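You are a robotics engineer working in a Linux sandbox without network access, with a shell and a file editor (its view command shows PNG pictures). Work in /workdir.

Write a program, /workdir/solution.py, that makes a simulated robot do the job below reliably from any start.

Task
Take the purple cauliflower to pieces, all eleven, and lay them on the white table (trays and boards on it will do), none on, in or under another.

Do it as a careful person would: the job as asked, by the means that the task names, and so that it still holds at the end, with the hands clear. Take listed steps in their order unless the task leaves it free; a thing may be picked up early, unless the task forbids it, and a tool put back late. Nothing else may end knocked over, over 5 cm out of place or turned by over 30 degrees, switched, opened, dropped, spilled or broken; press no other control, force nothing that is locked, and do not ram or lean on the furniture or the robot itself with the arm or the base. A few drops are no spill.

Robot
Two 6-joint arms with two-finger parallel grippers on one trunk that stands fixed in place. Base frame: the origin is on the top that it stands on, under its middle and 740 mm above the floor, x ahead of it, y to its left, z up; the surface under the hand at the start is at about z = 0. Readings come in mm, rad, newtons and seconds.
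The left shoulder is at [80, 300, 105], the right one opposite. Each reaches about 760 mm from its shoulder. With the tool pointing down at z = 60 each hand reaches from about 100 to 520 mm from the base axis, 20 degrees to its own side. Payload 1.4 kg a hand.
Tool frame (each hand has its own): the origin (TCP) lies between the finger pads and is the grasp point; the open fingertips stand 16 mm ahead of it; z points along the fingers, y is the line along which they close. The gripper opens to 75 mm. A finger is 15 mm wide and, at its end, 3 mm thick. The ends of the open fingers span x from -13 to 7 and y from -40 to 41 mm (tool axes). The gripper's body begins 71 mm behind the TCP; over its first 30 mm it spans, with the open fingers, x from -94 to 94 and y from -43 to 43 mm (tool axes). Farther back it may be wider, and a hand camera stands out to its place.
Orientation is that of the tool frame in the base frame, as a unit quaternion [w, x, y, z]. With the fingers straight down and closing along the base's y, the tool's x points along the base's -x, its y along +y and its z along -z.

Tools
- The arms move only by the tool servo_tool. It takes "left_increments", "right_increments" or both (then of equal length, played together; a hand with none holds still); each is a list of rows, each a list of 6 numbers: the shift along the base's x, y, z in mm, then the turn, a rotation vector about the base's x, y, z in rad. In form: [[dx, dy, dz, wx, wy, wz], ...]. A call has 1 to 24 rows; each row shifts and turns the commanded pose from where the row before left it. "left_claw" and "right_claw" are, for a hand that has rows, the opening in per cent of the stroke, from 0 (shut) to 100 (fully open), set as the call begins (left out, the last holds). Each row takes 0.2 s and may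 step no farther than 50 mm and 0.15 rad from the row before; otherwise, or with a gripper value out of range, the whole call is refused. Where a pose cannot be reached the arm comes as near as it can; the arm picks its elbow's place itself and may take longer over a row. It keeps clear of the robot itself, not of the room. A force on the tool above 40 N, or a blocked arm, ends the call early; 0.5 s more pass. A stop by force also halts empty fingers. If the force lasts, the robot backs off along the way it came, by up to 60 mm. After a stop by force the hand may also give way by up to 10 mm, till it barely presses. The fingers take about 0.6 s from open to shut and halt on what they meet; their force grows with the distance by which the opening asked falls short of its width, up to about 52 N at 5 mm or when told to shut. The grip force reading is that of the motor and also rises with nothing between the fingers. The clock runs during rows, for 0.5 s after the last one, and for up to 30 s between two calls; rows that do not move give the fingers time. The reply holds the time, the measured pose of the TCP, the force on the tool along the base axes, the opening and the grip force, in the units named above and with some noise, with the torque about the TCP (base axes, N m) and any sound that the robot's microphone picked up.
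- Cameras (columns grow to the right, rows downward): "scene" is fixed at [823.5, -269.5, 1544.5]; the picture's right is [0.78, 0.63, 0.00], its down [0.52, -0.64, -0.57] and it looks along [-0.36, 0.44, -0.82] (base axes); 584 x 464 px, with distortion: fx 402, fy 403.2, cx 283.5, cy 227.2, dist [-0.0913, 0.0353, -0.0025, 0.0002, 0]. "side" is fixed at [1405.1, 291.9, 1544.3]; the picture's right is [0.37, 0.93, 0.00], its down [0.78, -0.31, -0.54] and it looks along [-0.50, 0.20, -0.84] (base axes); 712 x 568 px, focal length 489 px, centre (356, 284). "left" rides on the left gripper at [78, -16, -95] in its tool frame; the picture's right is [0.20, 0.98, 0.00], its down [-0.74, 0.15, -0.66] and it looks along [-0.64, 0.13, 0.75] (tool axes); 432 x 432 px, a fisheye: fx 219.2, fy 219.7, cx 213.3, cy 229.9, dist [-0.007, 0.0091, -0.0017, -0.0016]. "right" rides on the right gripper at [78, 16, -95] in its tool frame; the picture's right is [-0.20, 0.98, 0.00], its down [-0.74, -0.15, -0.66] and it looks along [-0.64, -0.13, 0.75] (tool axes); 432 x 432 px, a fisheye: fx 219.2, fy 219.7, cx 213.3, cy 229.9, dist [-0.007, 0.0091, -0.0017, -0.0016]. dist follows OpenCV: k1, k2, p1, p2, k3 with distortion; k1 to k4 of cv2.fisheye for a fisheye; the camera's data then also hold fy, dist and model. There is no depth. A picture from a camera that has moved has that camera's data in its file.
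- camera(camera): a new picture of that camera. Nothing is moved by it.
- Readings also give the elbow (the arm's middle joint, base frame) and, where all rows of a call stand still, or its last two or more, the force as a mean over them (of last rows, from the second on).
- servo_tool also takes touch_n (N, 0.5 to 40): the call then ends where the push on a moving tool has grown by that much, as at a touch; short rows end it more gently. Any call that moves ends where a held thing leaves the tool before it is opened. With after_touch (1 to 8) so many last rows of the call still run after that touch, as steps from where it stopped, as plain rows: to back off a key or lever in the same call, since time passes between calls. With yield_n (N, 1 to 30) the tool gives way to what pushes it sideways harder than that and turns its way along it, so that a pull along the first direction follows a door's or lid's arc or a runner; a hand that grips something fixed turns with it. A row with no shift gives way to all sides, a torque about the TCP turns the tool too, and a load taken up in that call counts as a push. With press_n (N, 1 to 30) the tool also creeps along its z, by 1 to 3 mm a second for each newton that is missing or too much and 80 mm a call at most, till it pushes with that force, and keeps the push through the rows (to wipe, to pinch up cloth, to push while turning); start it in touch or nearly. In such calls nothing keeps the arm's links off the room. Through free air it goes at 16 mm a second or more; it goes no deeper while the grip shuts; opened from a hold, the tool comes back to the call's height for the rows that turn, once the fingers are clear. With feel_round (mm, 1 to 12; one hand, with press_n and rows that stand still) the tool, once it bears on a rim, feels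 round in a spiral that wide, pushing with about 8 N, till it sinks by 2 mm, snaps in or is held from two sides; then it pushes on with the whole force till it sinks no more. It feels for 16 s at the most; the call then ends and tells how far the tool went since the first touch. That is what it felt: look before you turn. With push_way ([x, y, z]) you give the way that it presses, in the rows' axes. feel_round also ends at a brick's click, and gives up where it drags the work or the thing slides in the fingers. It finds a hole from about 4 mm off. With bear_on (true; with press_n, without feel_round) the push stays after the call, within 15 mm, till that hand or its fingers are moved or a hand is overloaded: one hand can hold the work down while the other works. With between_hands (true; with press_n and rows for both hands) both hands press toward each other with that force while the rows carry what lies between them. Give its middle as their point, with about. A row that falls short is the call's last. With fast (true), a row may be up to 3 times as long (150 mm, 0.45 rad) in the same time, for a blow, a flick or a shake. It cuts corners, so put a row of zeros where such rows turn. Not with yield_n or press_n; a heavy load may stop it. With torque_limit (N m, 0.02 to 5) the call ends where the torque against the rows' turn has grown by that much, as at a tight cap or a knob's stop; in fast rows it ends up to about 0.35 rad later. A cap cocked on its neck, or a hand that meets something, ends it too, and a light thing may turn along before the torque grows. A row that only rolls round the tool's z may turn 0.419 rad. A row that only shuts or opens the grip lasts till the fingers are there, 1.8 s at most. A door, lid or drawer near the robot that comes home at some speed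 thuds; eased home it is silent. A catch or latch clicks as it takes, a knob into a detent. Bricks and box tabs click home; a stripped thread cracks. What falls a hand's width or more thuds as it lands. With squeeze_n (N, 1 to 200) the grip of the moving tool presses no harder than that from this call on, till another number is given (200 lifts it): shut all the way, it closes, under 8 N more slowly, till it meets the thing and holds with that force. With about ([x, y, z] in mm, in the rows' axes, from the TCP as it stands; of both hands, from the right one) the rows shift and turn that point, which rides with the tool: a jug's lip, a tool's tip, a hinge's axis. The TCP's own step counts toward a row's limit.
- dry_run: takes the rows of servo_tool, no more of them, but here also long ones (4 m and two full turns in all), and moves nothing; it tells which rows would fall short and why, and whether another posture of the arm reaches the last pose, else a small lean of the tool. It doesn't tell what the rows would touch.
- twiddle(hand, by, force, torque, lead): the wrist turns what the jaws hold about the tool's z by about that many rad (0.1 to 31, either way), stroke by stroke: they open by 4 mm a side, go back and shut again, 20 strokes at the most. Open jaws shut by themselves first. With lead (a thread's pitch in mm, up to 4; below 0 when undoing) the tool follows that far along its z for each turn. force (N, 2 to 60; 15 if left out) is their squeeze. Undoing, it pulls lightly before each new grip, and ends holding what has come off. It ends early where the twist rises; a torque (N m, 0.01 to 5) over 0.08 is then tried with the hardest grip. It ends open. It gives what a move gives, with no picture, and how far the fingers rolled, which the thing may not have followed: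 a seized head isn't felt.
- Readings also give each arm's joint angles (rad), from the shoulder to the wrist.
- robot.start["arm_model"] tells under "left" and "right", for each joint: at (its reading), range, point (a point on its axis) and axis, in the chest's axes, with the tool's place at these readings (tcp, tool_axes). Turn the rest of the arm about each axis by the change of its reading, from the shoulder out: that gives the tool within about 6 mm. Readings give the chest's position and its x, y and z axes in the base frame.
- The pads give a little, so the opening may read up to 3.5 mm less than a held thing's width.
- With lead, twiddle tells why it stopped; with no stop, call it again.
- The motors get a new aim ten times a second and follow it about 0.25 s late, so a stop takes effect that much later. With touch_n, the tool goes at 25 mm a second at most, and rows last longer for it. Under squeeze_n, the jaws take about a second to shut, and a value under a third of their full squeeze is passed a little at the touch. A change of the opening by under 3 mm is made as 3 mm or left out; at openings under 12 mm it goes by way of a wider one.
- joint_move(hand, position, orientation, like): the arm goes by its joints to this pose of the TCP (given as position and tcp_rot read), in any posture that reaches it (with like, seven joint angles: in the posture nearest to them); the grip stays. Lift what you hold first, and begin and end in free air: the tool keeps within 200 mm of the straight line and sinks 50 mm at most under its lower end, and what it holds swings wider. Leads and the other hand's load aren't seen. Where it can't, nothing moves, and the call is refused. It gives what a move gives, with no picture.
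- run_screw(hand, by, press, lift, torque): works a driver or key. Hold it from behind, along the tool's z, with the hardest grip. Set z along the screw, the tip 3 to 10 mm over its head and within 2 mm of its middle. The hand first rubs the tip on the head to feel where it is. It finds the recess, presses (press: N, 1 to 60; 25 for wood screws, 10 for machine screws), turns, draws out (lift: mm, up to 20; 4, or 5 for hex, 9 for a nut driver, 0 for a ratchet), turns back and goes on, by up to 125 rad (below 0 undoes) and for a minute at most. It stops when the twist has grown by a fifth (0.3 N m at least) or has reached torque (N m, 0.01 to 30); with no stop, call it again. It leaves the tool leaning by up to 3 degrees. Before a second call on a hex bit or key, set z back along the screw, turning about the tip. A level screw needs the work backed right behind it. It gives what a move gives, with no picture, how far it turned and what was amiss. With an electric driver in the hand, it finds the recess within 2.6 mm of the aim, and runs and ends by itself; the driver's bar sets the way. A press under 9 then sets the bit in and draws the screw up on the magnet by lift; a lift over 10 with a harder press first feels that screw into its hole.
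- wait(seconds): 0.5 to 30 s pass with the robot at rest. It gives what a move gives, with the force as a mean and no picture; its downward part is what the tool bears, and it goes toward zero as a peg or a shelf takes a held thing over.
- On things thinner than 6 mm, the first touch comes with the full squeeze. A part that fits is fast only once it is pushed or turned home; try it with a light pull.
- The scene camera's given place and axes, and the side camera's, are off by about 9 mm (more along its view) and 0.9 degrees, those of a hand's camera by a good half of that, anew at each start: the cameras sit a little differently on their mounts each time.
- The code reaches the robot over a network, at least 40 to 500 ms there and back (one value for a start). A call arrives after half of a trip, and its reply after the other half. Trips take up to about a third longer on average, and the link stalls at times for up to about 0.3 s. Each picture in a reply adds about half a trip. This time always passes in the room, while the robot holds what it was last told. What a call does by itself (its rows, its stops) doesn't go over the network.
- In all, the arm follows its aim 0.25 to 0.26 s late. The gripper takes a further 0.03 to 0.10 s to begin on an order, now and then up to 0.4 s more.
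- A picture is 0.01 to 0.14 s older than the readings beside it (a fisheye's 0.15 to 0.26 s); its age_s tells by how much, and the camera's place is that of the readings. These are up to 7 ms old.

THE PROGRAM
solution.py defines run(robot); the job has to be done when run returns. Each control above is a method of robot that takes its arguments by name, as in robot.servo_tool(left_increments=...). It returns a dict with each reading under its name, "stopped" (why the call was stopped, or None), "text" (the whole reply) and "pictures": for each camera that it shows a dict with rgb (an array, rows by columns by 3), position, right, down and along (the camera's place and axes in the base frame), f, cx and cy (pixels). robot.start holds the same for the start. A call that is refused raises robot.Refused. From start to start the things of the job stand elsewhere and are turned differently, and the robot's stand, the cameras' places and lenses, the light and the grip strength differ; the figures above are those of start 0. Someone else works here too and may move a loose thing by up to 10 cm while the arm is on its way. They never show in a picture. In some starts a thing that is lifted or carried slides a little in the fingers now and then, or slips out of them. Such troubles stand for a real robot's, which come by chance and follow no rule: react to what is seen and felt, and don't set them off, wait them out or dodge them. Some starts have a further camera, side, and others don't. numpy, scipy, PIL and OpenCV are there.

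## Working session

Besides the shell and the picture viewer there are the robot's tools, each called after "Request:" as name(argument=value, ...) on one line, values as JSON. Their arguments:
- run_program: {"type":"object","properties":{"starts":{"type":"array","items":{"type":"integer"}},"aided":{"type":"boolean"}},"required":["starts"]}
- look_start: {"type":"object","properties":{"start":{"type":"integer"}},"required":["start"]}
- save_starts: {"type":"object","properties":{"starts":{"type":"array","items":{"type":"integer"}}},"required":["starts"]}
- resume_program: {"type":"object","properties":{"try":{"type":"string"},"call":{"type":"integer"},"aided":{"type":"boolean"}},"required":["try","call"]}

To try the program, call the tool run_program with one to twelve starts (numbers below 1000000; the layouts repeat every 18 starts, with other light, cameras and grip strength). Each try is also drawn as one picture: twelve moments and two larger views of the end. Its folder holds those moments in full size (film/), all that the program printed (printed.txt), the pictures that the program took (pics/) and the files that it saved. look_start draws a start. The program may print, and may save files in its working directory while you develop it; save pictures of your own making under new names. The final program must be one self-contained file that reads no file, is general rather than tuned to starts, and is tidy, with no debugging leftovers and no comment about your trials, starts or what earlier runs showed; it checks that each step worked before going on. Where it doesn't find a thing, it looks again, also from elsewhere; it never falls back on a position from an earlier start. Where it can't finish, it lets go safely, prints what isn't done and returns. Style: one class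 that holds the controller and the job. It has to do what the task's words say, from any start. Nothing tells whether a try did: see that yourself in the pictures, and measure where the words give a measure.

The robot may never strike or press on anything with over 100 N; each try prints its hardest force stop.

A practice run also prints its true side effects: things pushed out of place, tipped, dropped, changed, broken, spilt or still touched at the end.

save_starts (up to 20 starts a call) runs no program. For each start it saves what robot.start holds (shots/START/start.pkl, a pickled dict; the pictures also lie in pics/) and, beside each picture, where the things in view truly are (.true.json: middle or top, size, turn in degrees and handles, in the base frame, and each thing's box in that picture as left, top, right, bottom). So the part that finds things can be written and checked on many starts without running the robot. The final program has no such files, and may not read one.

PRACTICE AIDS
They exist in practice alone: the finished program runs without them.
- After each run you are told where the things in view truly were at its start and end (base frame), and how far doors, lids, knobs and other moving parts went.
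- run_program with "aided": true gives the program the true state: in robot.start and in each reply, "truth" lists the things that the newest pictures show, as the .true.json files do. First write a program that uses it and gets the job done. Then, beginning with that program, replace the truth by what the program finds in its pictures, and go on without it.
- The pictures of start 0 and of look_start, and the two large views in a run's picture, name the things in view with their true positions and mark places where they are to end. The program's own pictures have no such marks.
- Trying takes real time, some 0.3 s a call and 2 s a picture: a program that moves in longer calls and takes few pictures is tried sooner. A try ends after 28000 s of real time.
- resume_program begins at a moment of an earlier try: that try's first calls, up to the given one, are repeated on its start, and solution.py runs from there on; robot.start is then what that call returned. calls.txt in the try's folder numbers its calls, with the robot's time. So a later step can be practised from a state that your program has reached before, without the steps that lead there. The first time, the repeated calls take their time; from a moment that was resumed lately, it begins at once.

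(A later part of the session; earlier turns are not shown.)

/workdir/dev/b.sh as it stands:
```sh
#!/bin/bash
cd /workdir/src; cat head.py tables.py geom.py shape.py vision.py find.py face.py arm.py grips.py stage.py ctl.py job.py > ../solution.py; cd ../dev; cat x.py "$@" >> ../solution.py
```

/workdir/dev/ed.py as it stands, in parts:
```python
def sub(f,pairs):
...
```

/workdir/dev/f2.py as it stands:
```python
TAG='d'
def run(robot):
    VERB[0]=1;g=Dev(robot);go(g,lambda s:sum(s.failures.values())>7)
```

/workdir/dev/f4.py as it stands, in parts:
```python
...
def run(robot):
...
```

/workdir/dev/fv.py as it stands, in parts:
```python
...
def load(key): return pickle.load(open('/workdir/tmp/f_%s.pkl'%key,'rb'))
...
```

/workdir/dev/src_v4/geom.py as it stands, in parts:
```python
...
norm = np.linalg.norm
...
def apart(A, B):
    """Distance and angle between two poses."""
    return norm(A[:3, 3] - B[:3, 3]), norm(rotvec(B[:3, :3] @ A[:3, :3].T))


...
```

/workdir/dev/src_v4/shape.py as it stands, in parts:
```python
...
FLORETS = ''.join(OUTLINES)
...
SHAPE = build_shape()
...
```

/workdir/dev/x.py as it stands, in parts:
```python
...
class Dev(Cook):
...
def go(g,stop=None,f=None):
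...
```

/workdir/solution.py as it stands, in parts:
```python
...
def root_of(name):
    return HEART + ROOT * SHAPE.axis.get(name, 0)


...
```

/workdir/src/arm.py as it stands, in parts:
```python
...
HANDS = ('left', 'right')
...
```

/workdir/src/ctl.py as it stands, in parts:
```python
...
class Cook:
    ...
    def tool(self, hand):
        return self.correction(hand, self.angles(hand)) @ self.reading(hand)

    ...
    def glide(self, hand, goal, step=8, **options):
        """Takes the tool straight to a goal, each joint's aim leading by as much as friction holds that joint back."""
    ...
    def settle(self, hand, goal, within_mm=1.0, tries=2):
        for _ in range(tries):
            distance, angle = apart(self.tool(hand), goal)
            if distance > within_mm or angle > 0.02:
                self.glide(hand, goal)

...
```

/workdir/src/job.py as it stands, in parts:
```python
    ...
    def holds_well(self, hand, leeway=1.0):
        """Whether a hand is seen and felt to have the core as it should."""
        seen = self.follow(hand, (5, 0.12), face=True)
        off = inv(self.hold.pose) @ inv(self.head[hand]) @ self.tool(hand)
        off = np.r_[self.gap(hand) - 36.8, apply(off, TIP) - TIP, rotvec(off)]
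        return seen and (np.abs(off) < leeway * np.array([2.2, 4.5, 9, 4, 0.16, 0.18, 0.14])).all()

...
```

```bash
cd /workdir && cat src/arm.py; cat dev/x.py; cat dev/lg2.sh dev/keepb.sh dev/ed.py
```

```text
# ---------------------------------------------------------------- the arms

HANDS = ('left', 'right')
OTHER = dict(left='right', right='left')
JOINTS = [0, 1, 3, 4, 5, 6]
STIFFNESS = np.array([80e3, 80e3, 80e3, 10e3, 10e3, 10e3])  # N mm for each rad that a joint is off its aim
FRICTION = np.array([6, 14, 15, 14, 10, 10]) / 1000  # rad by which a moving joint trails its aim
TIP = np.array([2.0, 0, 16])
FLIP = pose(axes=rot(np.pi * Z))
POLE = np.array([10.0, 0])


def elbow_room(points):
    """How far points lie inside the space over the table that is free of walls, and from the robot's pole."""
    return np.min([700 - points[..., 0], 425 - np.abs(points[..., 1]), points[..., 0] + 190,
                   norm(points[..., :2] - POLE, axis=-1) - 55], 0).min(-1)


def make_arm(model, chest):
    axes = unit(np.array(model['axis'])[JOINTS]) @ chest[:3, :3].T
    points = apply(chest, np.array(model['point'])[JOINTS])
    tool = chest @ pose(model['tcp'], square(np.array(model['tool_axes']).T))
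    wrist = points[5] + axes[5] * dot(points[4] - points[5], axes[5])
    arm = SimpleNamespace(
        home=np.array(model['at'])[JOINTS], limits=np.array(model['range'])[JOINTS].T, axes=axes, points=points, tool=tool,
        cross=np.array([np.cross(np.eye(3), axis) for axis in axes]), wrist=apply(inv(tool), wrist),
        lengths=norm(np.diff(np.vstack([points[1:4], wrist]), axis=0), axis=1))
    arm.zero = bearings(arm, tool)[0]
    arm.signs = np.sign(np.diag(bearings(arm, forward(arm, arm.home + 0.1 * np.eye(6))[0])[0] - arm.zero))
    return arm


def forward(arm, angles):
    """The tool's pose, and a point and the direction of each joint's axis, for one posture or many."""
    change = (angles - arm.home)[..., None, None]
    turns = np.eye(3) + np.sin(change) * arm.cross + (1 - np.cos(change)) * (arm.cross @ arm.cross)
    R, shift, points, axes = np.eye(3), 0, np.empty(angles.shape + (3,)), np.empty(angles.shape + (3,))
    for i in range(6):
        points[..., i, :], axes[..., i, :] = R @ arm.points[i] + shift, R @ arm.axes[i]
        R = R @ turns[..., i, :, :]
        shift = points[..., i, :] - R @ arm.points[i]
    return pose(shift, R) @ arm.tool, points, axes


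def joint_errors(arms, pairs, levels):
    """How far each joint of both arms stands off its reading, going by sightings of the head.

    The two sightings of a pair show it in one place, and those in levels show it upright on the board."""
    def misses(x):
        def seen(sight):
            return forward(arms[sight.hand], sight.angles + x.reshape(2, 6)[HANDS.index(sight.hand)])[0] @ sight.head
        found = [x / 0.04]
        for A, B in (map(seen, pair) for pair in pairs):
            found += [(apply(A, [15, -20, 20]) - apply(B, [15, -20, 20])) / 5, rotvec(A @ inv(B)) / 0.035]
        for A in map(seen, levels):
            found += [(apply(A, [20, -30, 0]) - BOARD)[2:] / 4, A[:2, 2] / 0.02]
        return np.concatenate(found)

    return dict(zip(HANDS, least_squares(misses, np.zeros(12), loss='soft_l1', f_scale=2, x_scale=0.04).x.reshape(2, 6)))


def bearings(arm, T):
    """The six angles that a pose of the tool asks of an ideal arm, and how far the wrist is inside its reach."""
    wrist, z = apply(T, arm.wrist) - arm.points[0], T[..., :3, 2]
    ahead = unit(wrist * [1, 1, 0])
    aside = np.cross(Z, ahead)
    hand = unit(z - aside * dot(z, aside)[..., None])
    upper, fore, short = arm.lengths
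    shoulder = arm.points[1] - arm.points[0]
    out = dot(wrist - short * hand, ahead) - norm(shoulder[:2])
    up = wrist[..., 2] - short * hand[..., 2] - shoulder[2]
    bend = np.arccos(np.clip((out ** 2 + up ** 2 - upper ** 2 - fore ** 2) / (2 * upper * fore), -1, 0.94))
    lift = np.arctan2(up, out) + np.arctan2(fore * np.sin(bend), upper + fore * np.cos(bend))
    pitch = np.arctan2(dot(hand, ahead), -hand[..., 2]) - lift + bend
    hinge = np.cross(aside, hand)
    roll = np.arctan2(dot(T[..., :3, 1], hinge), dot(T[..., :3, 0], hinge))
    angles = [np.arctan2(ahead[..., 1], ahead[..., 0]), lift, bend, pitch, np.arcsin(dot(z, aside).clip(-1, 1)), roll]
    return np.stack(angles, -1), np.minimum(upper + fore - np.hypot(out, up), dot(wrist, ahead) - 100)


def posture(arm, T):
    """Rough joint angles for one pose or many, and how far inside their limits they lie."""
    angles, slack = bearings(arm, T)
    angles = arm.home + arm.signs * (angles - arm.zero)
    margin = np.minimum(angles - arm.limits[0], arm.limits[1] - angles) - [0, 0, 0, 0, 0.2, 0]
    return angles, np.minimum(margin.min(-1), (slack - 10) / 150)


def jacobian(T, points, axes):
    return np.vstack([np.cross(axes, T[:3, 3] - points).T, axes.T])


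def inverse(arm, goal, angles, margin=0.03):
    """Joint angles for a pose of the tool, sought from the given ones; None if there are none."""
    scale = np.repeat([1.0, 200.0], 3)
    for _ in range(40):
        T, points, axes = forward(arm, angles)
        miss = np.r_[goal[:3, 3] - T[:3, 3], rotvec(goal[:3, :3] @ T[:3, :3].T)] * scale
        if norm(miss) < 0.1:
            return angles
        J = jacobian(T, points, axes) * scale[:, None]
        step = np.linalg.solve(J.T @ J + 25 * np.eye(6), J.T @ miss)
        angles = np.clip(angles + step * min(1, 0.4 / np.abs(step).max()), arm.limits[0] + margin, arm.limits[1] - margin)
    return None


def strain(arm, angles, point, force):
    """How far the joints' aims must lie ahead for the hand to exert a force at a point (both in the base frame)."""
    _, points, axes = forward(arm, angles)
    return dot(np.cross(axes, point[..., None, :] - points), force[..., None, :]) / STIFFNESS


def finger_points(gap, spacing=12):
    """Points on the two fingers, in the tool's frame."""
    outline = []
    for z in np.r_[np.arange(16, -26, -spacing), -38, -58]:
        edges = np.interp(-z, [-16, -6, 4, 25, 38, 54], [-3, -12, -21, -40, -60, -95]), np.interp(-z, [-16, 18], [7, 11])
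        outline += [(x, z) for x in np.linspace(*edges, int((edges[1] - edges[0]) / (spacing * (1.6 - z / 30))) + 2)]
    x, z = np.array(outline).T
    thick = np.interp(-z, [-16, 8, 42, 70], [3, 5, 28, 15])
    points = np.vstack([np.c_[x, side * (1e-3 + share * thick), z] for side in (-1, 1) for share in (0, 1)])
    return points + np.sign(points * Y) * np.asarray(gap)[..., None, None] / 2


def palm_points(camera):
    """Points on the rest of a gripper, with its camera."""
    ring = np.radians(np.arange(0, 360, 45))
    points = [[(x, y, z) for x in (-90, -55, -22, 10) for y in (-50, 0, 50) for z in (-82, -65)]]
    points += [np.c_[36 * np.cos(ring) - 44.5, 36 * np.sin(ring), np.full(8, z)] for z in (-100, -135, -170, -205)]
    points.append([camera * share + (1 - share) * np.array([10, 0, -110]) for share in (0, 0.35, 0.7)])
    points.append([camera + [2 + x, y, z - 5] for x in (-14, 14) for y in (-14, 14) for z in (-14, 14)])
    return np.vstack(points)


def hand_points(gap, camera):
    return np.vstack([finger_points(gap), palm_points(camera)])
import pickle,time,traceback,os
np.set_printoptions(suppress=True,precision=1,linewidth=200)
SHOTS=[];FOL=[];VERB=[0]
def heard(r): return ' '.join(l[6:] for l in r.get('text','').split('\n') if l.startswith('heard'))
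def ii(v): return ','.join('%d'%round(x) for x in v)
def ff(v): return ','.join('%.2f'%x for x in v)
class Done(BaseException): pass
class Dev(Cook):
    def __init__(s,robot,state=None):
        s.n=0;s.stop=None;s.last=''
        if state:
            s.__dict__.update(pickle.load(open('/workdir/dev/st/%s.pkl'%state,'rb')));s.robot=robot;s.now.update({k:v for k,v in robot.start.items() if k!='pictures'});s.stop=None;s.key=state.rsplit('_',1)[0]+'r';s.failures.setdefault('S',0);s.__dict__.setdefault('loose',0);s.__dict__.setdefault('doubt',False);s.__dict__.setdefault('hold',core_grip(s.carrier or 'left',''))
            if 'by_core' in s.__dict__: s.held=CORE if s.__dict__.pop('by_core') else getattr(s,'held',None) if s.carrier else None
        else:
            Cook.__init__(s,robot);s.key='%s%d'%(TAG,int(abs(robot.start['pictures']['scene']['position'][0]*10))%10000)
        print('key',s.key)
    def p(s,*a): print(*a,end=' | ')
    def call(s,control,**a):
        s.n+=1;r=Cook.call(s,control,**a)
        if r.get('stopped') and 'as much as was asked' not in r['stopped']: s.p('STOP',r['stopped'][11:].split(';')[0][:110].replace('the ',''))
        if heard(r): s.p('<%s>'%heard(r).strip())
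        return r
    def keep(s,name=None):
        os.makedirs('/workdir/dev/st',exist_ok=True)
        pickle.dump({k:v for k,v in s.__dict__.items() if k not in('robot','seen','stop','now')}|{'now':{k:v for k,v in s.now.items() if k!='pictures'}},open('/workdir/dev/st/%s_%s.pkl'%(s.key,name or s.n),'wb'))
    def step(s,name):
        s.keep();print('\n@%d t%d %s:'%(s.n,s.now['time'],s.parts),end=' ')
        if s.stop and s.stop(s): raise Done
        return Cook.step(s,name)
    def picture(s,h):
        s.seen=Cook.picture(s,h);return s.seen
    def follow(s,h,*a,**k):
        old=s.head[h];parts=s.parts;ob=s.board.get(h);r=Cook.follow(s,h,*a,**k);FOL.append(dict(good=r,q={x:s.angles(x) for x in HANDS},tools={x:s.tool(x) for x in HANDS},heads=dict(s.head),carrier=s.carrier,sag={x:s.sag(x) for x in HANDS},n=s.n,h=h,old=old,new=s.head[h],board=ob,parts=parts,a=a,k=k,cam=s.seen[1],gap=s.gap(h),score=SC[0],tool=s.tool(h),pic=s.now['pictures'][h]));d=inv(old)@s.head[h];c=[20,-30,30];e=norm(apply(d,c)-c)
        if VERB[0]>1 or not r or k.get('guesses') or e>(25 if k.get('count') else 6): s.p('see',h[0],'%.2f'%SC[0],ii(apply(d,c)-c),'%d°'%np.degrees(norm(rotvec(d))),'' if r else 'BAD')
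        if parts!=s.parts: s.p('CENSUS',s.parts)
        if VERB[0]>1 or not r or parts!=s.parts: s.shot(h,'%d'%s.n)
        return r
    def identify(s,h,spot,side):
        r=Cook.identify(s,h,spot,side);s.p('id',h[0],ii(spot),r,'%.2f'%SC[1],*((ii(s.head[h][:3,3]),'yaw%d'%np.degrees(np.arctan2(s.head[h][1,0],s.head[h][0,0])),'up',ff(s.head[h][2,:3])) if r else ()));s.shot(h,'id%d'%s.n);return r
    def shot(s,h,text=''):
        view,cam=s.seen;im=view.soft.clip(0,255).astype(np.uint8)[...,::-1].copy();c=np.array([216,216])
        if h in s.head:
            T=inv(cam)@s.head[h];m=render(view,T,s.parts)[0];cv2.drawContours(im,cv2.findContours((m>0.5).astype(np.uint8),cv2.RETR_LIST,cv2.CHAIN_APPROX_NONE)[0],-1,(0,255,0),1)
            c=project(view,apply(T,np.mean([SHAPE.bodies[n].middle for n in s.parts],0))).astype(int).clip(135,297)
            if inv(T)[1,3]>0:
                for q in project(view,apply(T,face_edges(s.parts)[0])): cv2.circle(im,tuple(q.astype(int).tolist()),0,(0,0,255),-1)
        im=im[c[1]-135:c[1]+135,c[0]-135:c[0]+135].copy();cv2.putText(im,'%s %s %.2f'%(h[0],text,SC[0]),(3,14),0,0.5,(0,0,255),1);SHOTS.append(im)
    def calibrate(s,h,e=None):
        Cook.calibrate(s,h,e)
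        if e or VERB[0]>1: s.p('cal',*(ii(np.degrees(s.ideal[x].home-s.arm[x].home)) for x in HANDS),'mount',*('%d:%s'%(len(s.mounts[x]),ii(s.mount[x][:3,3]-s.nominal[x][:3,3])) for x in HANDS))
    def tips(s,h,grip=None):
        T=inv(s.head[h])@s.tool(h);k=(grip.side if grip else -1)*Y*(s.gap(h)/2+1.5)
        return '%s/%s g%.0f'%(ii(apply(T,TIP+k)),ii(apply(T,TIP-k)),s.gap(h))
    def choose(s,*a):
        r=Cook.choose(s,*a);s.chosen=r[0];return r
    def touch(s,h,grip):
        s.p(grip.name+h[0],'f%.1f s%d'%(grip.fault,grip.side)+('' if s.carrier else ' c%.0f'%s.chosen));Cook.touch(s,h,grip);s.p(s.tips(h,grip))
    def take(s,h,grip):
        Cook.take(s,h,grip)
        if VERB[0]>1 and grip.name!=CORE:
            old=dict(s.head);s.follow(h,(5,.05));s.shot(h,grip.name);s.p('took',s.tips(h,grip));s.head=old
        else: s.p('g%.0f'%s.gap(h))
    def work_in(s,h,grip,force,rock=0.,tilt=0.):
        Cook.work_in(s,h,grip,force,rock,tilt)
        if VERB[0]>1 and grip.name!='D':
            old=dict(s.head);s.p('w%d'%force,s.tips(h,grip));s.follow(h,(4,.04));s.p('=',s.tips(h,grip));s.head=old
        if grip.name in 'DB' and rock: s.p('w%d'%force,s.tips(h,grip).split('/')[0],'g%.0f'%s.gap(h))
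    def travel(s,h,goal,**o):
        q0=s.angles(h)
        try: Cook.travel(s,h,goal,**o)
        except Trouble as t:
            q=s.solve(h,goal);s.p('TRAVEL',h[0],ff(q0),'now',ff(s.angles(h)),'want',ff(q) if q is not None else None,'other',ff(s.angles(OTHER[h])),[l[:160] for l in s.now['text'].split('\n') if not l.startswith(('left_','right_','chest','time'))][:3]);raise
    def turn_head(s): s.p('TURN');Cook.turn_head(s);s.p('yaw%d'%np.degrees(np.arctan2(s.head['left'][1,0],s.head['left'][0,0])))
    def present(s,*a):
        r=Cook.present(s,*a);T=s.head[s.carrier];s.p('st%.0f'%SC[2],ii(T[:3,3]),'up%.1f'%T[2,2]);return r
    def inspect(s): s.p('INSPECT');Cook.inspect(s);s.p('%.2f'%SC[0]);s.shot(OTHER[s.carrier],'insp%d'%s.n)
    def secure(s,h): s.p('SECURE');Cook.secure(s,h)
    def exert(s,h,f,pt,tools=None):
        r=Cook.exert(s,h,f,pt,tools);s.forces=getattr(s,'forces',[(0,0,0)])[-1:]+[(norm(f),norm(s.force(h)),tools is not None)];return r
    def pull(s,h,root):
        r=Cook.pull(s,h,root);s.p('pull',r,'F%d (%d:%d)%s'%(s.forces[-1][0],*s.forces[-2][:2],' wig'*s.forces[-1][2]),'g%.0f,%.0f'%(s.gap(h),s.gap(OTHER[h])))
        return r
    def holds_well(s,h,*a):
        r=Cook.holds_well(s,h,*a);off=inv(s.hold.pose)@inv(s.head[h])@s.tool(h);s.p('hold' if r else 'HOLD','%.2f'%SC[0],ii(apply(off,TIP)-TIP),ii(np.degrees(rotvec(off)))+'°','g%.1f'%s.gap(h))
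        if VERB[0]: s.shot(h,'hold%d'%s.n)
        return r
    def attempt(s,*a): return Cook.attempt(*a)
    def patches(s,h):
        r=Cook.patches(s,h);new=[ii(p[:2]) for p,_ in r if s.room_at(p)>45 and s.room_by_head(p)>90]
        if new: s.p('new',*new)
        return r
    def lay(s,h):
        Cook.lay(s,h);s.p('lay',ii(s.laid[-1]))
SC=[0,0,0]
def _wrap(f,i,k):
    def g(*a,**kw):
        r=f(*a,**kw);SC[k]=r[i];return r
    return g
track=_wrap(track,2,0);recount=_wrap(recount,2,0);track_face=_wrap(track_face,1,0);recognise=_wrap(recognise,2,1);stage=_wrap(stage,2,2)
def go(g,stop=None,f=None):
    g.stop=stop;t=time.process_time()
    try: (f or g.work)()
    except Done: pass
    except Exception: print('\nCRASH',traceback.format_exc()[-700:])
    print('\nEND @%d t%d cpu%d'%(g.n,g.now['time'],time.process_time()-t),g.parts);ims=SHOTS[-24:];cols=6
    while ims and len(ims)%cols: ims.append(0*ims[0])
    if ims: cv2.imwrite('/workdir/tmp/m_%s.png'%g.key,np.vstack([np.hstack(ims[i:i+cols]) for i in range(0,len(ims),cols)]))
    pickle.dump(FOL,open('/workdir/tmp/f_%s.pkl'%g.key,'wb'))
    print('\n'*2500)
def at_follow(robot,state,n,file=None):
    g=Dev(robot,state);r=[r for r in pickle.load(open('/workdir/tmp/%s.pkl'%(file or 'f_'+state.split('_')[0]),'rb')) if r['n']==n][0]
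    for h in HANDS: g.told[h]=g.reading(h);g.aim[h]=g.tool(h);g.head[h]=g.tool(h)@inv(r['tools'][h])@r['heads'][h]
    g.parts=r['parts'];return g
def wrench(g,h,root):
    H=g.head[h];f=g.force(h);m=1000*np.array(g.now[h+'_moment'])+np.cross(g.tool(h)[:3,3]-apply(H,root),f)
    return H[:3,:3].T@f,H[:3,:3].T@m
#!/bin/bash
# like lg.sh all, but leaves out the steps that went plainly well
W=${W:-420} bash dev/lg.sh $1 "$2" all | grep -v '^key' | grep -vE "^@[0-9]+ [A-K]+: ([lr]0[^|]*\|)?hold [^|]*\|st[^|]*\|[A-J][lr] [^|]*\|([lr]0[^|!]*\|)?[^|]*g[0-9]+\|(w1[^|]*\|)*(g[0-9]+\|)?(SECURE\|hold [^|]*\|)?<pop>\|(w1[^|]*\|g[0-9]+\|)?\+F[^|]*\|(new [^|]*\|)?lay [^|]*\|$" | grep -vE "^@0 .*True.*cal|^@8 .*<pop>.*lay|^@[0-9]+ K: (INSPECT\|[hH][^|]*\|st1[^|]*\|0.00\|)?$|Kl f0.0 s1\|[^|]*\|g3.\|hold [^|]*\|$|: G[lr] f[^|]*\|[^|]*\|g2.\|[lr]0[^|]*\|$"
#!/bin/bash
mkdir -p tmp/b$1; for d in runs/$1_start*; do k=$(head -1 $d/printed.txt | cut -d' ' -f2); cp tmp/f_$k.pkl tmp/m_$k.png tmp/b$1/ 2>/dev/null; echo -n "${d##*start} $k, "; done; echo
def sub(f,pairs):
    f=f if '.' in f else '/workdir/src/%s.py'%f
    s=open(f).read()
    for a,b in pairs:
        if isinstance(a,tuple): i=s.index(a[0]);a=s[i:s.index(a[1],i)] if a[1] else s[i:]
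        assert a in s,(f,a)
        s=s.replace(a,b)
    open(f,'w').write(s)
```

```bash
cd /workdir && cat dev/f4.py | head -30; cat dev/lg.sh; ls runs | tail -20; sed -n 1,95p src/shape.py | grep -n "axis\|ROOT\|HEART" | head -20; python3 - <<'E'
import sys,subprocess
subprocess.run('bash dev/final.sh',shell=True)
sys.path.insert(0,'/workdir')
from solution import *
np.set_printoptions(precision=2,suppress=True)
for n in FLORETS: print(n,SHAPE.axis[n],root_of(n),SHAPE.bodies[n].middle, SHAPE.bodies[n].points.min(0), SHAPE.bodies[n].points.max(0))
E
```

```text
TAG='g'
def run(robot):
    g=Dev(robot);rng=np.random.default_rng(5);LOG=[]
    Q=[('left',[0.48,0.19,2.33,-1.04,1.09,1.41]),('right',[1.2,0.05,2.4,-0.8,2.4,-1.38]),('left',[0.3,0.55,1.3,0.2,0.8,1.0]),('right',[0.25,0.6,1.0,0.6,0.8,1.5]),('right',[0.75,-0.28,2.05,0.5,1.33,-0.35]),('left',[-0.5,0.3,1.6,0.3,2.2,-0.5])]
    for h,q in Q:
        arm=g.arm[h];T=forward(arm,np.array(q))[0];T[2,3]=max(T[2,3],200)
        try:
            g.park(OTHER[h]);g.travel(h,g.nearest(h,back(T,70)))
        except Trouble: continue
        LOG.append((h,'travel',g.angles(h),g.sag(h),None,None))
        for d in (35,10,10,10,0,0,0):
            if d!=10 or rng.random()<.6: goal=back(T,d)@pose(rng.normal(0,1.2,3),rot(rng.normal(0,.012,3)))
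            q0=g.angles(h);want=inverse(arm,goal,q0,-.3);g.glide(h,goal);LOG.append((h,d,g.angles(h),g.sag(h),want-q0,g.angles(h)-want))
    pickle.dump(LOG,open('/workdir/tmp/gl_%s.pkl'%g.key,'wb'))
    print('\n'*2500)
#!/bin/bash
# lg.sh run "starts" [all]
for s in $2; do echo "== $s $(head -1 runs/$1_start$s/printed.txt)"; grep -v '^$' runs/$1_start$s/printed.txt | sed 's/took [^|]*| //; s/ | /|/g; s/Trouble: the/T:/; s/ t[0-9]* / /; s/STOP row . (\(.\)[a-z]* hand): held thing left tool/LEFT\1/g; s/STOP row . (\(.\)[a-z]* hand): arm was blocked/BLOCKED\1/g; s/ 0,0,0 0° BAD/!/g; s/pull True /+/; s/pull False F0 /-/; s/see \([lr]\) /\1/g' | if [ -z "$3" ]; then grep -E 'T:|Trouble|BLOCKED|LEFT|thud|CENSUS|BACK|TURN|CRASH|END|Not done|Error'; else cat; fi | cut -c1-${W:-260}; done
137_start68
137_start69
137_start70
137_start71
137_start72
137_start73
137_start74
137_start75
137_start76
137_start77
138_start68
139_start0
139_start1
139_start2
140_start73
141_start0
142_start68
143_start68
144_start0
144_start5
7:HEART = np.array([10.0, 0, 0])
8:ROOT = 35.5
55:    nodes = HEART + ways * radius[..., None]
57:    normals = unit(np.cross(np.gradient(smooth, axis=1), np.gradient(smooth, axis=0)))
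63:    depth, axis, roots = [], {}, {}
67:        depth.append((unit(cells - HEART) @ walls.T * np.sign(walls @ ring.mean(0))).min(1))
68:        axis[name] = unit(np.average(unit(cells - HEART), 0, (depth[-1] > 0) * norm(cells[:, 1:], axis=1)))
69:        roots[name] = HEART + ring * (ROOT / (ring @ axis[name]))[:, None]
77:                           shade=0.1 * shade.ravel()[purple], owner=owner[purple], axis=axis, bodies=bodies)
A [ 0.94 -0.24  0.25] [43.34 -8.51  8.73] [ 75.57 -14.73  19.24] [ 39.52 -36.34   0.  ] [86.27  0.   37.26]
B [ 0.67 -0.28  0.69] [33.74 -9.76 24.52] [ 60.44 -19.8   49.8 ] [ 25.69 -45.04  16.15] [75.51 -0.   68.7 ]
C [ 0.67 -0.69  0.26] [ 33.73 -24.67   9.41] [ 57.88 -50.85  24.02] [ 25.84 -69.25   0.  ] [ 73.74 -16.2   43.11]
D [ 0.22 -0.23  0.95] [17.98 -8.27 33.59] [ 29.26 -15.61  72.51] [  4.52 -41.72  29.67] [47.65 -0.   85.56]
E [ 0.26 -0.68  0.69] [ 19.26 -24.07  24.4 ] [ 28.89 -52.12  50.84] [  4.82 -69.37  16.33] [ 52.79 -16.56  70.54]
F [ 0.22 -0.95  0.24] [ 17.81 -33.58   8.46] [ 27.32 -73.03  17.95] [  4.81 -86.36   0.  ] [ 45.49 -29.72  43.17]
G [-0.2  -0.37  0.91] [  2.9  -13.24  32.16] [ -3.87 -29.51  66.59] [-20.62 -53.62  25.74] [15.41 -0.   84.09]
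H [-0.2  -0.9   0.39] [  2.77 -31.86  13.89] [ -4.41 -63.12  30.67] [-21.52 -80.68   0.  ] [ 17.43 -25.08  55.54]
I [-0.6  -0.3   0.74] [-11.23 -10.57  26.42] [-26.07 -23.7   47.77] [-35.35 -45.3   17.38] [-4.37 -0.   70.54]
J [-0.61 -0.72  0.32] [-11.7  -25.67  11.41] [-26.31 -48.11  20.34] [-35.45 -65.9    0.  ] [ -4.39 -16.42  48.3 ]
```

```bash
cd /workdir && cp -r src dev/src_v5 && cat > tmp/e48.py <<'E'
import sys;sys.path.insert(0,'/workdir/dev')
from ed import sub
sub('ctl',[("""    def settle(self, hand, goal, within_mm=1.0, tries=2):
        for _ in range(tries):
            distance, angle = apart(self.tool(hand), goal)
            if distance > within_mm or angle > 0.02:
                self.glide(hand, goal)
""","""    def settle(self, hand, goal, within_mm):
        for leeway in (1, 1, 1.8):
            if (np.array(apart(self.tool(hand), goal)) > leeway * np.array([within_mm, 0.02])).any():
                self.glide(hand, goal)
""")])
sub('grips',[("TAPER = ","VEER = dict(E=[0.1, -0.28, 0], J=[-0.33, -0.03, 0])  # these are pulled aside as well, away from their neighbours\nTAPER = ")])
sub('job',[("force * (Z + (aside + 0.3 * (name == 'E')) * out)","force * (Z + VEER.get(name, 0) + aside * out)"),
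("if grip.name in FLORETS else 52)","if grip.name in FLORETS else CLAMP)"),("squeeze_n=52)","squeeze_n=CLAMP)"),
("self.holds_well(holder, 1.8) and","self.holds_well(holder, 2.6 if name == 'E' else 1.8) and")])
sub('stage',[("LAG = ","CLAMP = 48  # N; the squeeze on the core\nLAG = "),
("+ heart[:, 2] / 150\n        cost += (heart[:, 1] / 150) ** 2 +","+ heart[:, 2] / 100\n        cost += norm((heart - [330, 0, 0])[:, :2] / 150, axis=1) ** 2 +")])
E
python3 tmp/e48.py; cat dev/t27.py | head -20; cat > dev/f4.py <<'E'
TAG='j'
ST={1:'d5727_207',2:'d5131_190',3:'d6001_229'}
def run(robot):
    VERB[0]=1;g=Dev(robot,open('/workdir/dev/state.txt').read().strip());go(g,lambda s:sum(s.failures.values())>7 or not set('HJE')&set(s.parts))
E
ls dev/st | grep -E "d5727_207|d5131_190|d6001_229|d4264r_183"; grep -n "^207\|^206" runs/137_start71/calls.txt | cut -c1-200
```

```text
exec(open('dev/mock.py').read().split("if __name__")[0])
order=''.join(GRIPS)
r=Robot(0);g=Mock(r)
for name in sys.argv[1]:
  parts=order[order.index(name):]+'K'
  for holder in sys.argv[2].split(','):
    print(name,holder,end=': ')
    for gr in grips_on(name,parts,[float(x) for x in sys.argv[3].split(',')]):
        if gr.fault>12: continue
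        arms=[g.arm[holder],g.arm[OTHER[holder]]]
        T,_,c=stage(arms,core_grip(holder,parts).pose,gr.pose[None],np.zeros(1),root_of(name),PULL,Z,np.random.default_rng(0),g.angles(holder))
        lag=[np.abs(strain(a,posture(a,T@P)[0],apply(T,root_of(name)),PULL*T[:3,2])).max() for a,P in zip(arms,(core_grip(holder,parts).pose,gr.pose))]
        print('[%s s%d f%.1f c%.1f lag%.2f z%d]'%(ff(gr.pose[:2,2]),gr.side,gr.fault,c,max(lag),T[2,3]),end=' ')
    print()
d4264r_183.pkl
d5131_190.pkl
d5727_207.pkl
d6001_229.pkl
206:206 374.9 s servo_tool
207:207 376.8 s servo_tool
```

```bash
cd /workdir && cat >> dev/x.py <<'E'
def which(robot,states):
    def d(k):
        n=pickle.load(open('/workdir/dev/st/%s.pkl'%k,'rb'))['now'];return sum(norm(np.subtract(n[h+'_position'],robot.start[h+'_position'])) for h in HANDS)
    return min(states,key=d)
E
cat > dev/f4.py <<'E'
TAG='j'
def run(robot):
    VERB[0]=1;g=Dev(robot,which(robot,['d5727_207','d5131_190','d6001_229','d4264r_183']));go(g,lambda s:sum(s.failures.values())>7 or not set('HJE')&set(s.parts))
E
bash dev/b.sh f4.py; python3 dev/t27.py JHE left,right 0 
```

```text
J left: [0.93,0.36 s-1 f6.4 c13.4 lag0.46 z229] 
J right: [0.93,0.36 s-1 f6.4 c6.8 lag0.46 z143] 
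H left: [0.77,0.64 s-1 f1.9 c10.1 lag0.44 z254] [0.17,0.99 s1 f0.0 c9.2 lag0.49 z176] 
H right: [0.77,0.64 s-1 f1.9 c9.9 lag0.48 z181] [0.17,0.99 s1 f0.0 c10.9 lag0.44 z402] 
E left: [-0.36,0.68 s1 f0.0 c7.1 lag0.44 z184] 
E right: [-0.36,0.68 s1 f0.0 c5.2 lag0.30 z141] 
```

Request:
resume_program(try="143_start68", call=183, aided=true)

```text
start 68: the program ran to its end; ended at 715 s after 153 calls; force stops 0; side effects: cf core is still touched; picture: runs/145_start68/film.png
truly, at the start (base frame, mm): white table top [345.0, -31.0, 0.0], turned 90.0 degrees; purple cauliflower middle [201.0, -46.0, 31.0], turned 95.0 degrees; purple floret middle [196.0, 16.0, 30.0], turned 95.0 degrees; purple floret middle [198.0, 5.0, 55.0], turned 95.0 degrees; purple floret middle [221.0, 6.0, 33.0], turned 95.0 degrees; purple floret middle [199.0, -21.0, 71.0], turned 95.0 degrees; purple floret middle [223.0, -15.0, 56.0], turned 95.0 degrees; purple floret middle [209.0, -47.0, 67.0], turned 95.0 degrees; purple floret middle [206.0, -65.0, 55.0], turned 95.0 degrees; yellow parts board middle [217.0, -23.0, 6.0], turned -85.0 degrees; crank knob middle [305.0, -250.0, -222.0], turned 90.0 degrees; grinding ring middle [310.0, 195.0, -231.0], turned -90.0 degrees; green hopper middle [395.0, -140.0, -220.0], turned -90.0 degrees; blue parts board middle [305.0, -165.0, -244.0], turned -90.0 degrees; bearing wheel middle [220.0, 195.0, -233.0], turned -90.0 degrees; blue parts board middle [305.0, 115.0, -231.0], turned -90.0 degrees
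truly, at the end (base frame, mm): white table top [345.0, -31.0, 0.0], turned 90.0 degrees; purple cauliflower middle [393.0, 96.0, 121.0], turned 0.0 degrees; purple floret middle [438.0, 97.0, 164.0], turned 0.0 degrees; purple floret middle [551.0, -197.0, 21.0], turned -24.0 degrees; purple floret middle [437.0, 75.0, 148.0], turned 0.0 degrees; purple floret middle [441.0, 265.0, 14.0], turned 173.0 degrees; purple floret middle [368.0, -59.0, 28.0], turned -90.0 degrees; purple floret middle [425.0, 63.0, 123.0], turned 0.0 degrees; purple floret middle [414.0, -256.0, 20.0], turned -70.0 degrees; purple floret middle [506.0, -110.0, 13.0], turned -40.0 degrees; purple floret middle [363.0, -160.0, 14.0], turned -62.0 degrees; purple floret middle [189.0, -98.0, 32.0], turned 68.0 degrees; yellow parts board middle [217.0, -24.0, 6.0], turned -85.0 degrees; hopper lid middle [305.0, -85.0, -229.0], turned -90.0 degrees; green hopper middle [395.0, -140.0, -220.0], turned -90.0 degrees; blue parts board middle [305.0, -165.0, -244.0], turned -90.0 degrees
truly, parts that move: window handle turns from 0 (shut) to 90 (open) degrees: 0 at the start, 0 to 0 on the way, 0 at the end
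```

```bash
cd /workdir; ls runs | tail -3; W=600 bash dev/lg.sh 145 "68" all
```

```text
144_start0
144_start5
145_start68
== 68 key d4264rr
key d4264rr
@183 ACEFHJK: l0.53 9,3,6 5° |hold 0.53 -2,0,-1 -9,-2,2° g36.4|st18 494,17,187 up0.3|Jr f6.4 s-1|CENSUS ACEFHIJK|T: head is not as it was
@194 ACEFHIJK: INSPECT|HOLD 0.48 1,0,-4 -11,0,2° g36.0|st1 321,0,80 up1.0|0.59|
@199 ACEFHIJK: hold 0.65 0,0,-3 -11,0,1° g36.0|st13 369,16,159 up0.5|Ir f0.0 s1|-37,-21,30/-9,-20,44 g28|g24|<pop>|+F21 (19:18) g23,36|lay 393,-159|
@231 ACEFHJK: hold 0.61 0,0,-3 -10,-1,0° g36.0|st19 455,-88,216 up0.5|Jr f9.3 s-1|-20,-32,3/-20,-32,44 g38|g34|SECURE|hold 0.55 -2,-2,-3 -1,0,0° g36.0|<pop>|+F20 (17:18) g34,36|lay 196,-101|
@274 ACEFHK: hold 0.56 -6,-1,1 3,-1,-2° g36.0|st9 310,52,173 up0.3|Hr f0.0 s1|-6,-43,3/-6,-43,48 g42|g38|<pop>|+F21 (19:21) g38,36|new 574,-190|lay 531,-115|
@305 ACEFK: hold 0.52 -2,-1,-2 -2,1,-1° g35.7|st7 336,64,181 up0.6|Er f0.0 s1|5,-45,41/33,-24,48 g34|g30|<pop>|+F23 (21:20) g30,35|lay 369,-67|
@336 ACFK: 
END @336 cpu21 ACFK
```

Request:
resume_program(try="137_start71", call=207, aided=true)

```text
start 71: the program ran to its end; ended at 766 s after 189 calls; force stops 0; side effects: cf core is still touched; picture: runs/146_start71/film.png
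truly, at the start (base frame, mm): white table top [345.0, 69.0, 0.0], turned 90.0 degrees; purple cauliflower middle [187.0, -8.0, 31.0], turned 104.0 degrees; purple floret middle [176.0, 42.0, 55.0], turned 104.0 degrees; purple floret middle [198.0, 46.0, 33.0], turned 104.0 degrees; purple floret middle [181.0, 16.0, 71.0], turned 104.0 degrees; purple floret middle [203.0, 26.0, 56.0], turned 104.0 degrees; purple floret middle [219.0, 26.0, 32.0], turned 104.0 degrees; purple floret middle [195.0, -8.0, 67.0], turned 104.0 degrees; purple floret middle [220.0, -1.0, 38.0], turned 104.0 degrees; purple floret middle [195.0, -26.0, 55.0], turned 104.0 degrees; purple floret middle [213.0, -21.0, 35.0], turned 104.0 degrees; yellow parts board middle [199.0, 17.0, 6.0], turned -76.0 degrees; vinegar cruet middle [275.0, -690.0, 46.0], turned 90.0 degrees
truly, at the end (base frame, mm): white table top [345.0, 69.0, 0.0], turned 90.0 degrees; purple cauliflower middle [463.0, 66.0, 79.0], turned -103.0 degrees; purple floret middle [454.0, 21.0, 120.0], turned -103.0 degrees; purple floret middle [391.0, -238.0, 19.0], turned -126.0 degrees; purple floret middle [447.0, 15.0, 94.0], turned -103.0 degrees; purple floret middle [331.0, 135.0, 27.0], turned 141.0 degrees; purple floret middle [236.0, -193.0, 28.0], turned -94.0 degrees; purple floret middle [449.0, 24.0, 66.0], turned -103.0 degrees; purple floret middle [443.0, -273.0, 14.0], turned 114.0 degrees; purple floret middle [480.0, -144.0, 16.0], turned 155.0 degrees; purple floret middle [559.0, -247.0, 20.0], turned -93.0 degrees; purple floret middle [330.0, -137.0, 20.0], turned 42.0 degrees; yellow parts board middle [199.0, 17.0, 6.0], turned -76.0 degrees
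truly, parts that move: window handle turns from 0 (shut) to 90 (open) degrees: 0 at the start, 0 to 0 on the way, 0 at the end
```

```bash
cd /workdir; W=600 bash dev/lg.sh 146 "71" all
```

```text
== 71 key d5727r
key d5727r
@207 ACEFHJK: hold 0.69 1,-2,0 -3,0,1° g36.5|st20 514,-28,252 up0.6|Jr f9.3 s-1|-17,-35,3/-17,-35,44 g38|g34|<pop>|+F24 (22:24) g34,36|new 420,-270|lay 335,-136|
@240 ACEFHK: hold 0.52 3,-1,-1 -2,0,0° g36.3|st9 326,9,188 up0.4|Hr f0.0 s1|-6,-42,4/-6,-43,50 g43|g38|<pop>|+F21 (19:20) g38,36|lay 495,-132|
@270 ACEFK: hold 0.55 2,-1,0 -3,1,-1° g36.1|st7 326,109,109 up0.4|Er f0.4 s1|7,-48,40/35,-27,47 g33|g30|-(25:23) g30,36|T: floret does not come off
@307 ACEFK: INSPECT|HOLD 0.78 0,1,-1 -10,-1,-1° g35.7|st1 319,17,85 up0.9|0.61|
@312 ACEFK: hold 0.80 2,0,-2 -9,-1,-1° g35.7|st7 366,130,111 up0.4|Er f0.0 s1|5,-44,42/34,-23,49 g33|g30|LEFTr|+F25 (29:29) g0,35|T: floret slipped out of the fingers
@348 ACEFK: INSPECT|HOLD 0.65 1,1,-5 -15,-2,2° g35.5|st1 324,8,82 up0.9|0.61|
@353 ACEFK: hold 0.80 2,1,-5 -13,-2,0° g35.5|st7 385,52,111 up0.4|Er f0.0 s1|5,-46,42/35,-24,49 g35|g30|SECURE|hold 0.81 3,-3,-1 1,0,-2° g37.0|<pop>|+F23 (21:20) g30,36|lay 240,-189|
@396 ACFK: 
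END @396 cpu29 ACFK
```

```bash
cd /workdir && bash dev/b.sh f2.py && python3 -c "import solution"
```

```text
(no output)
```

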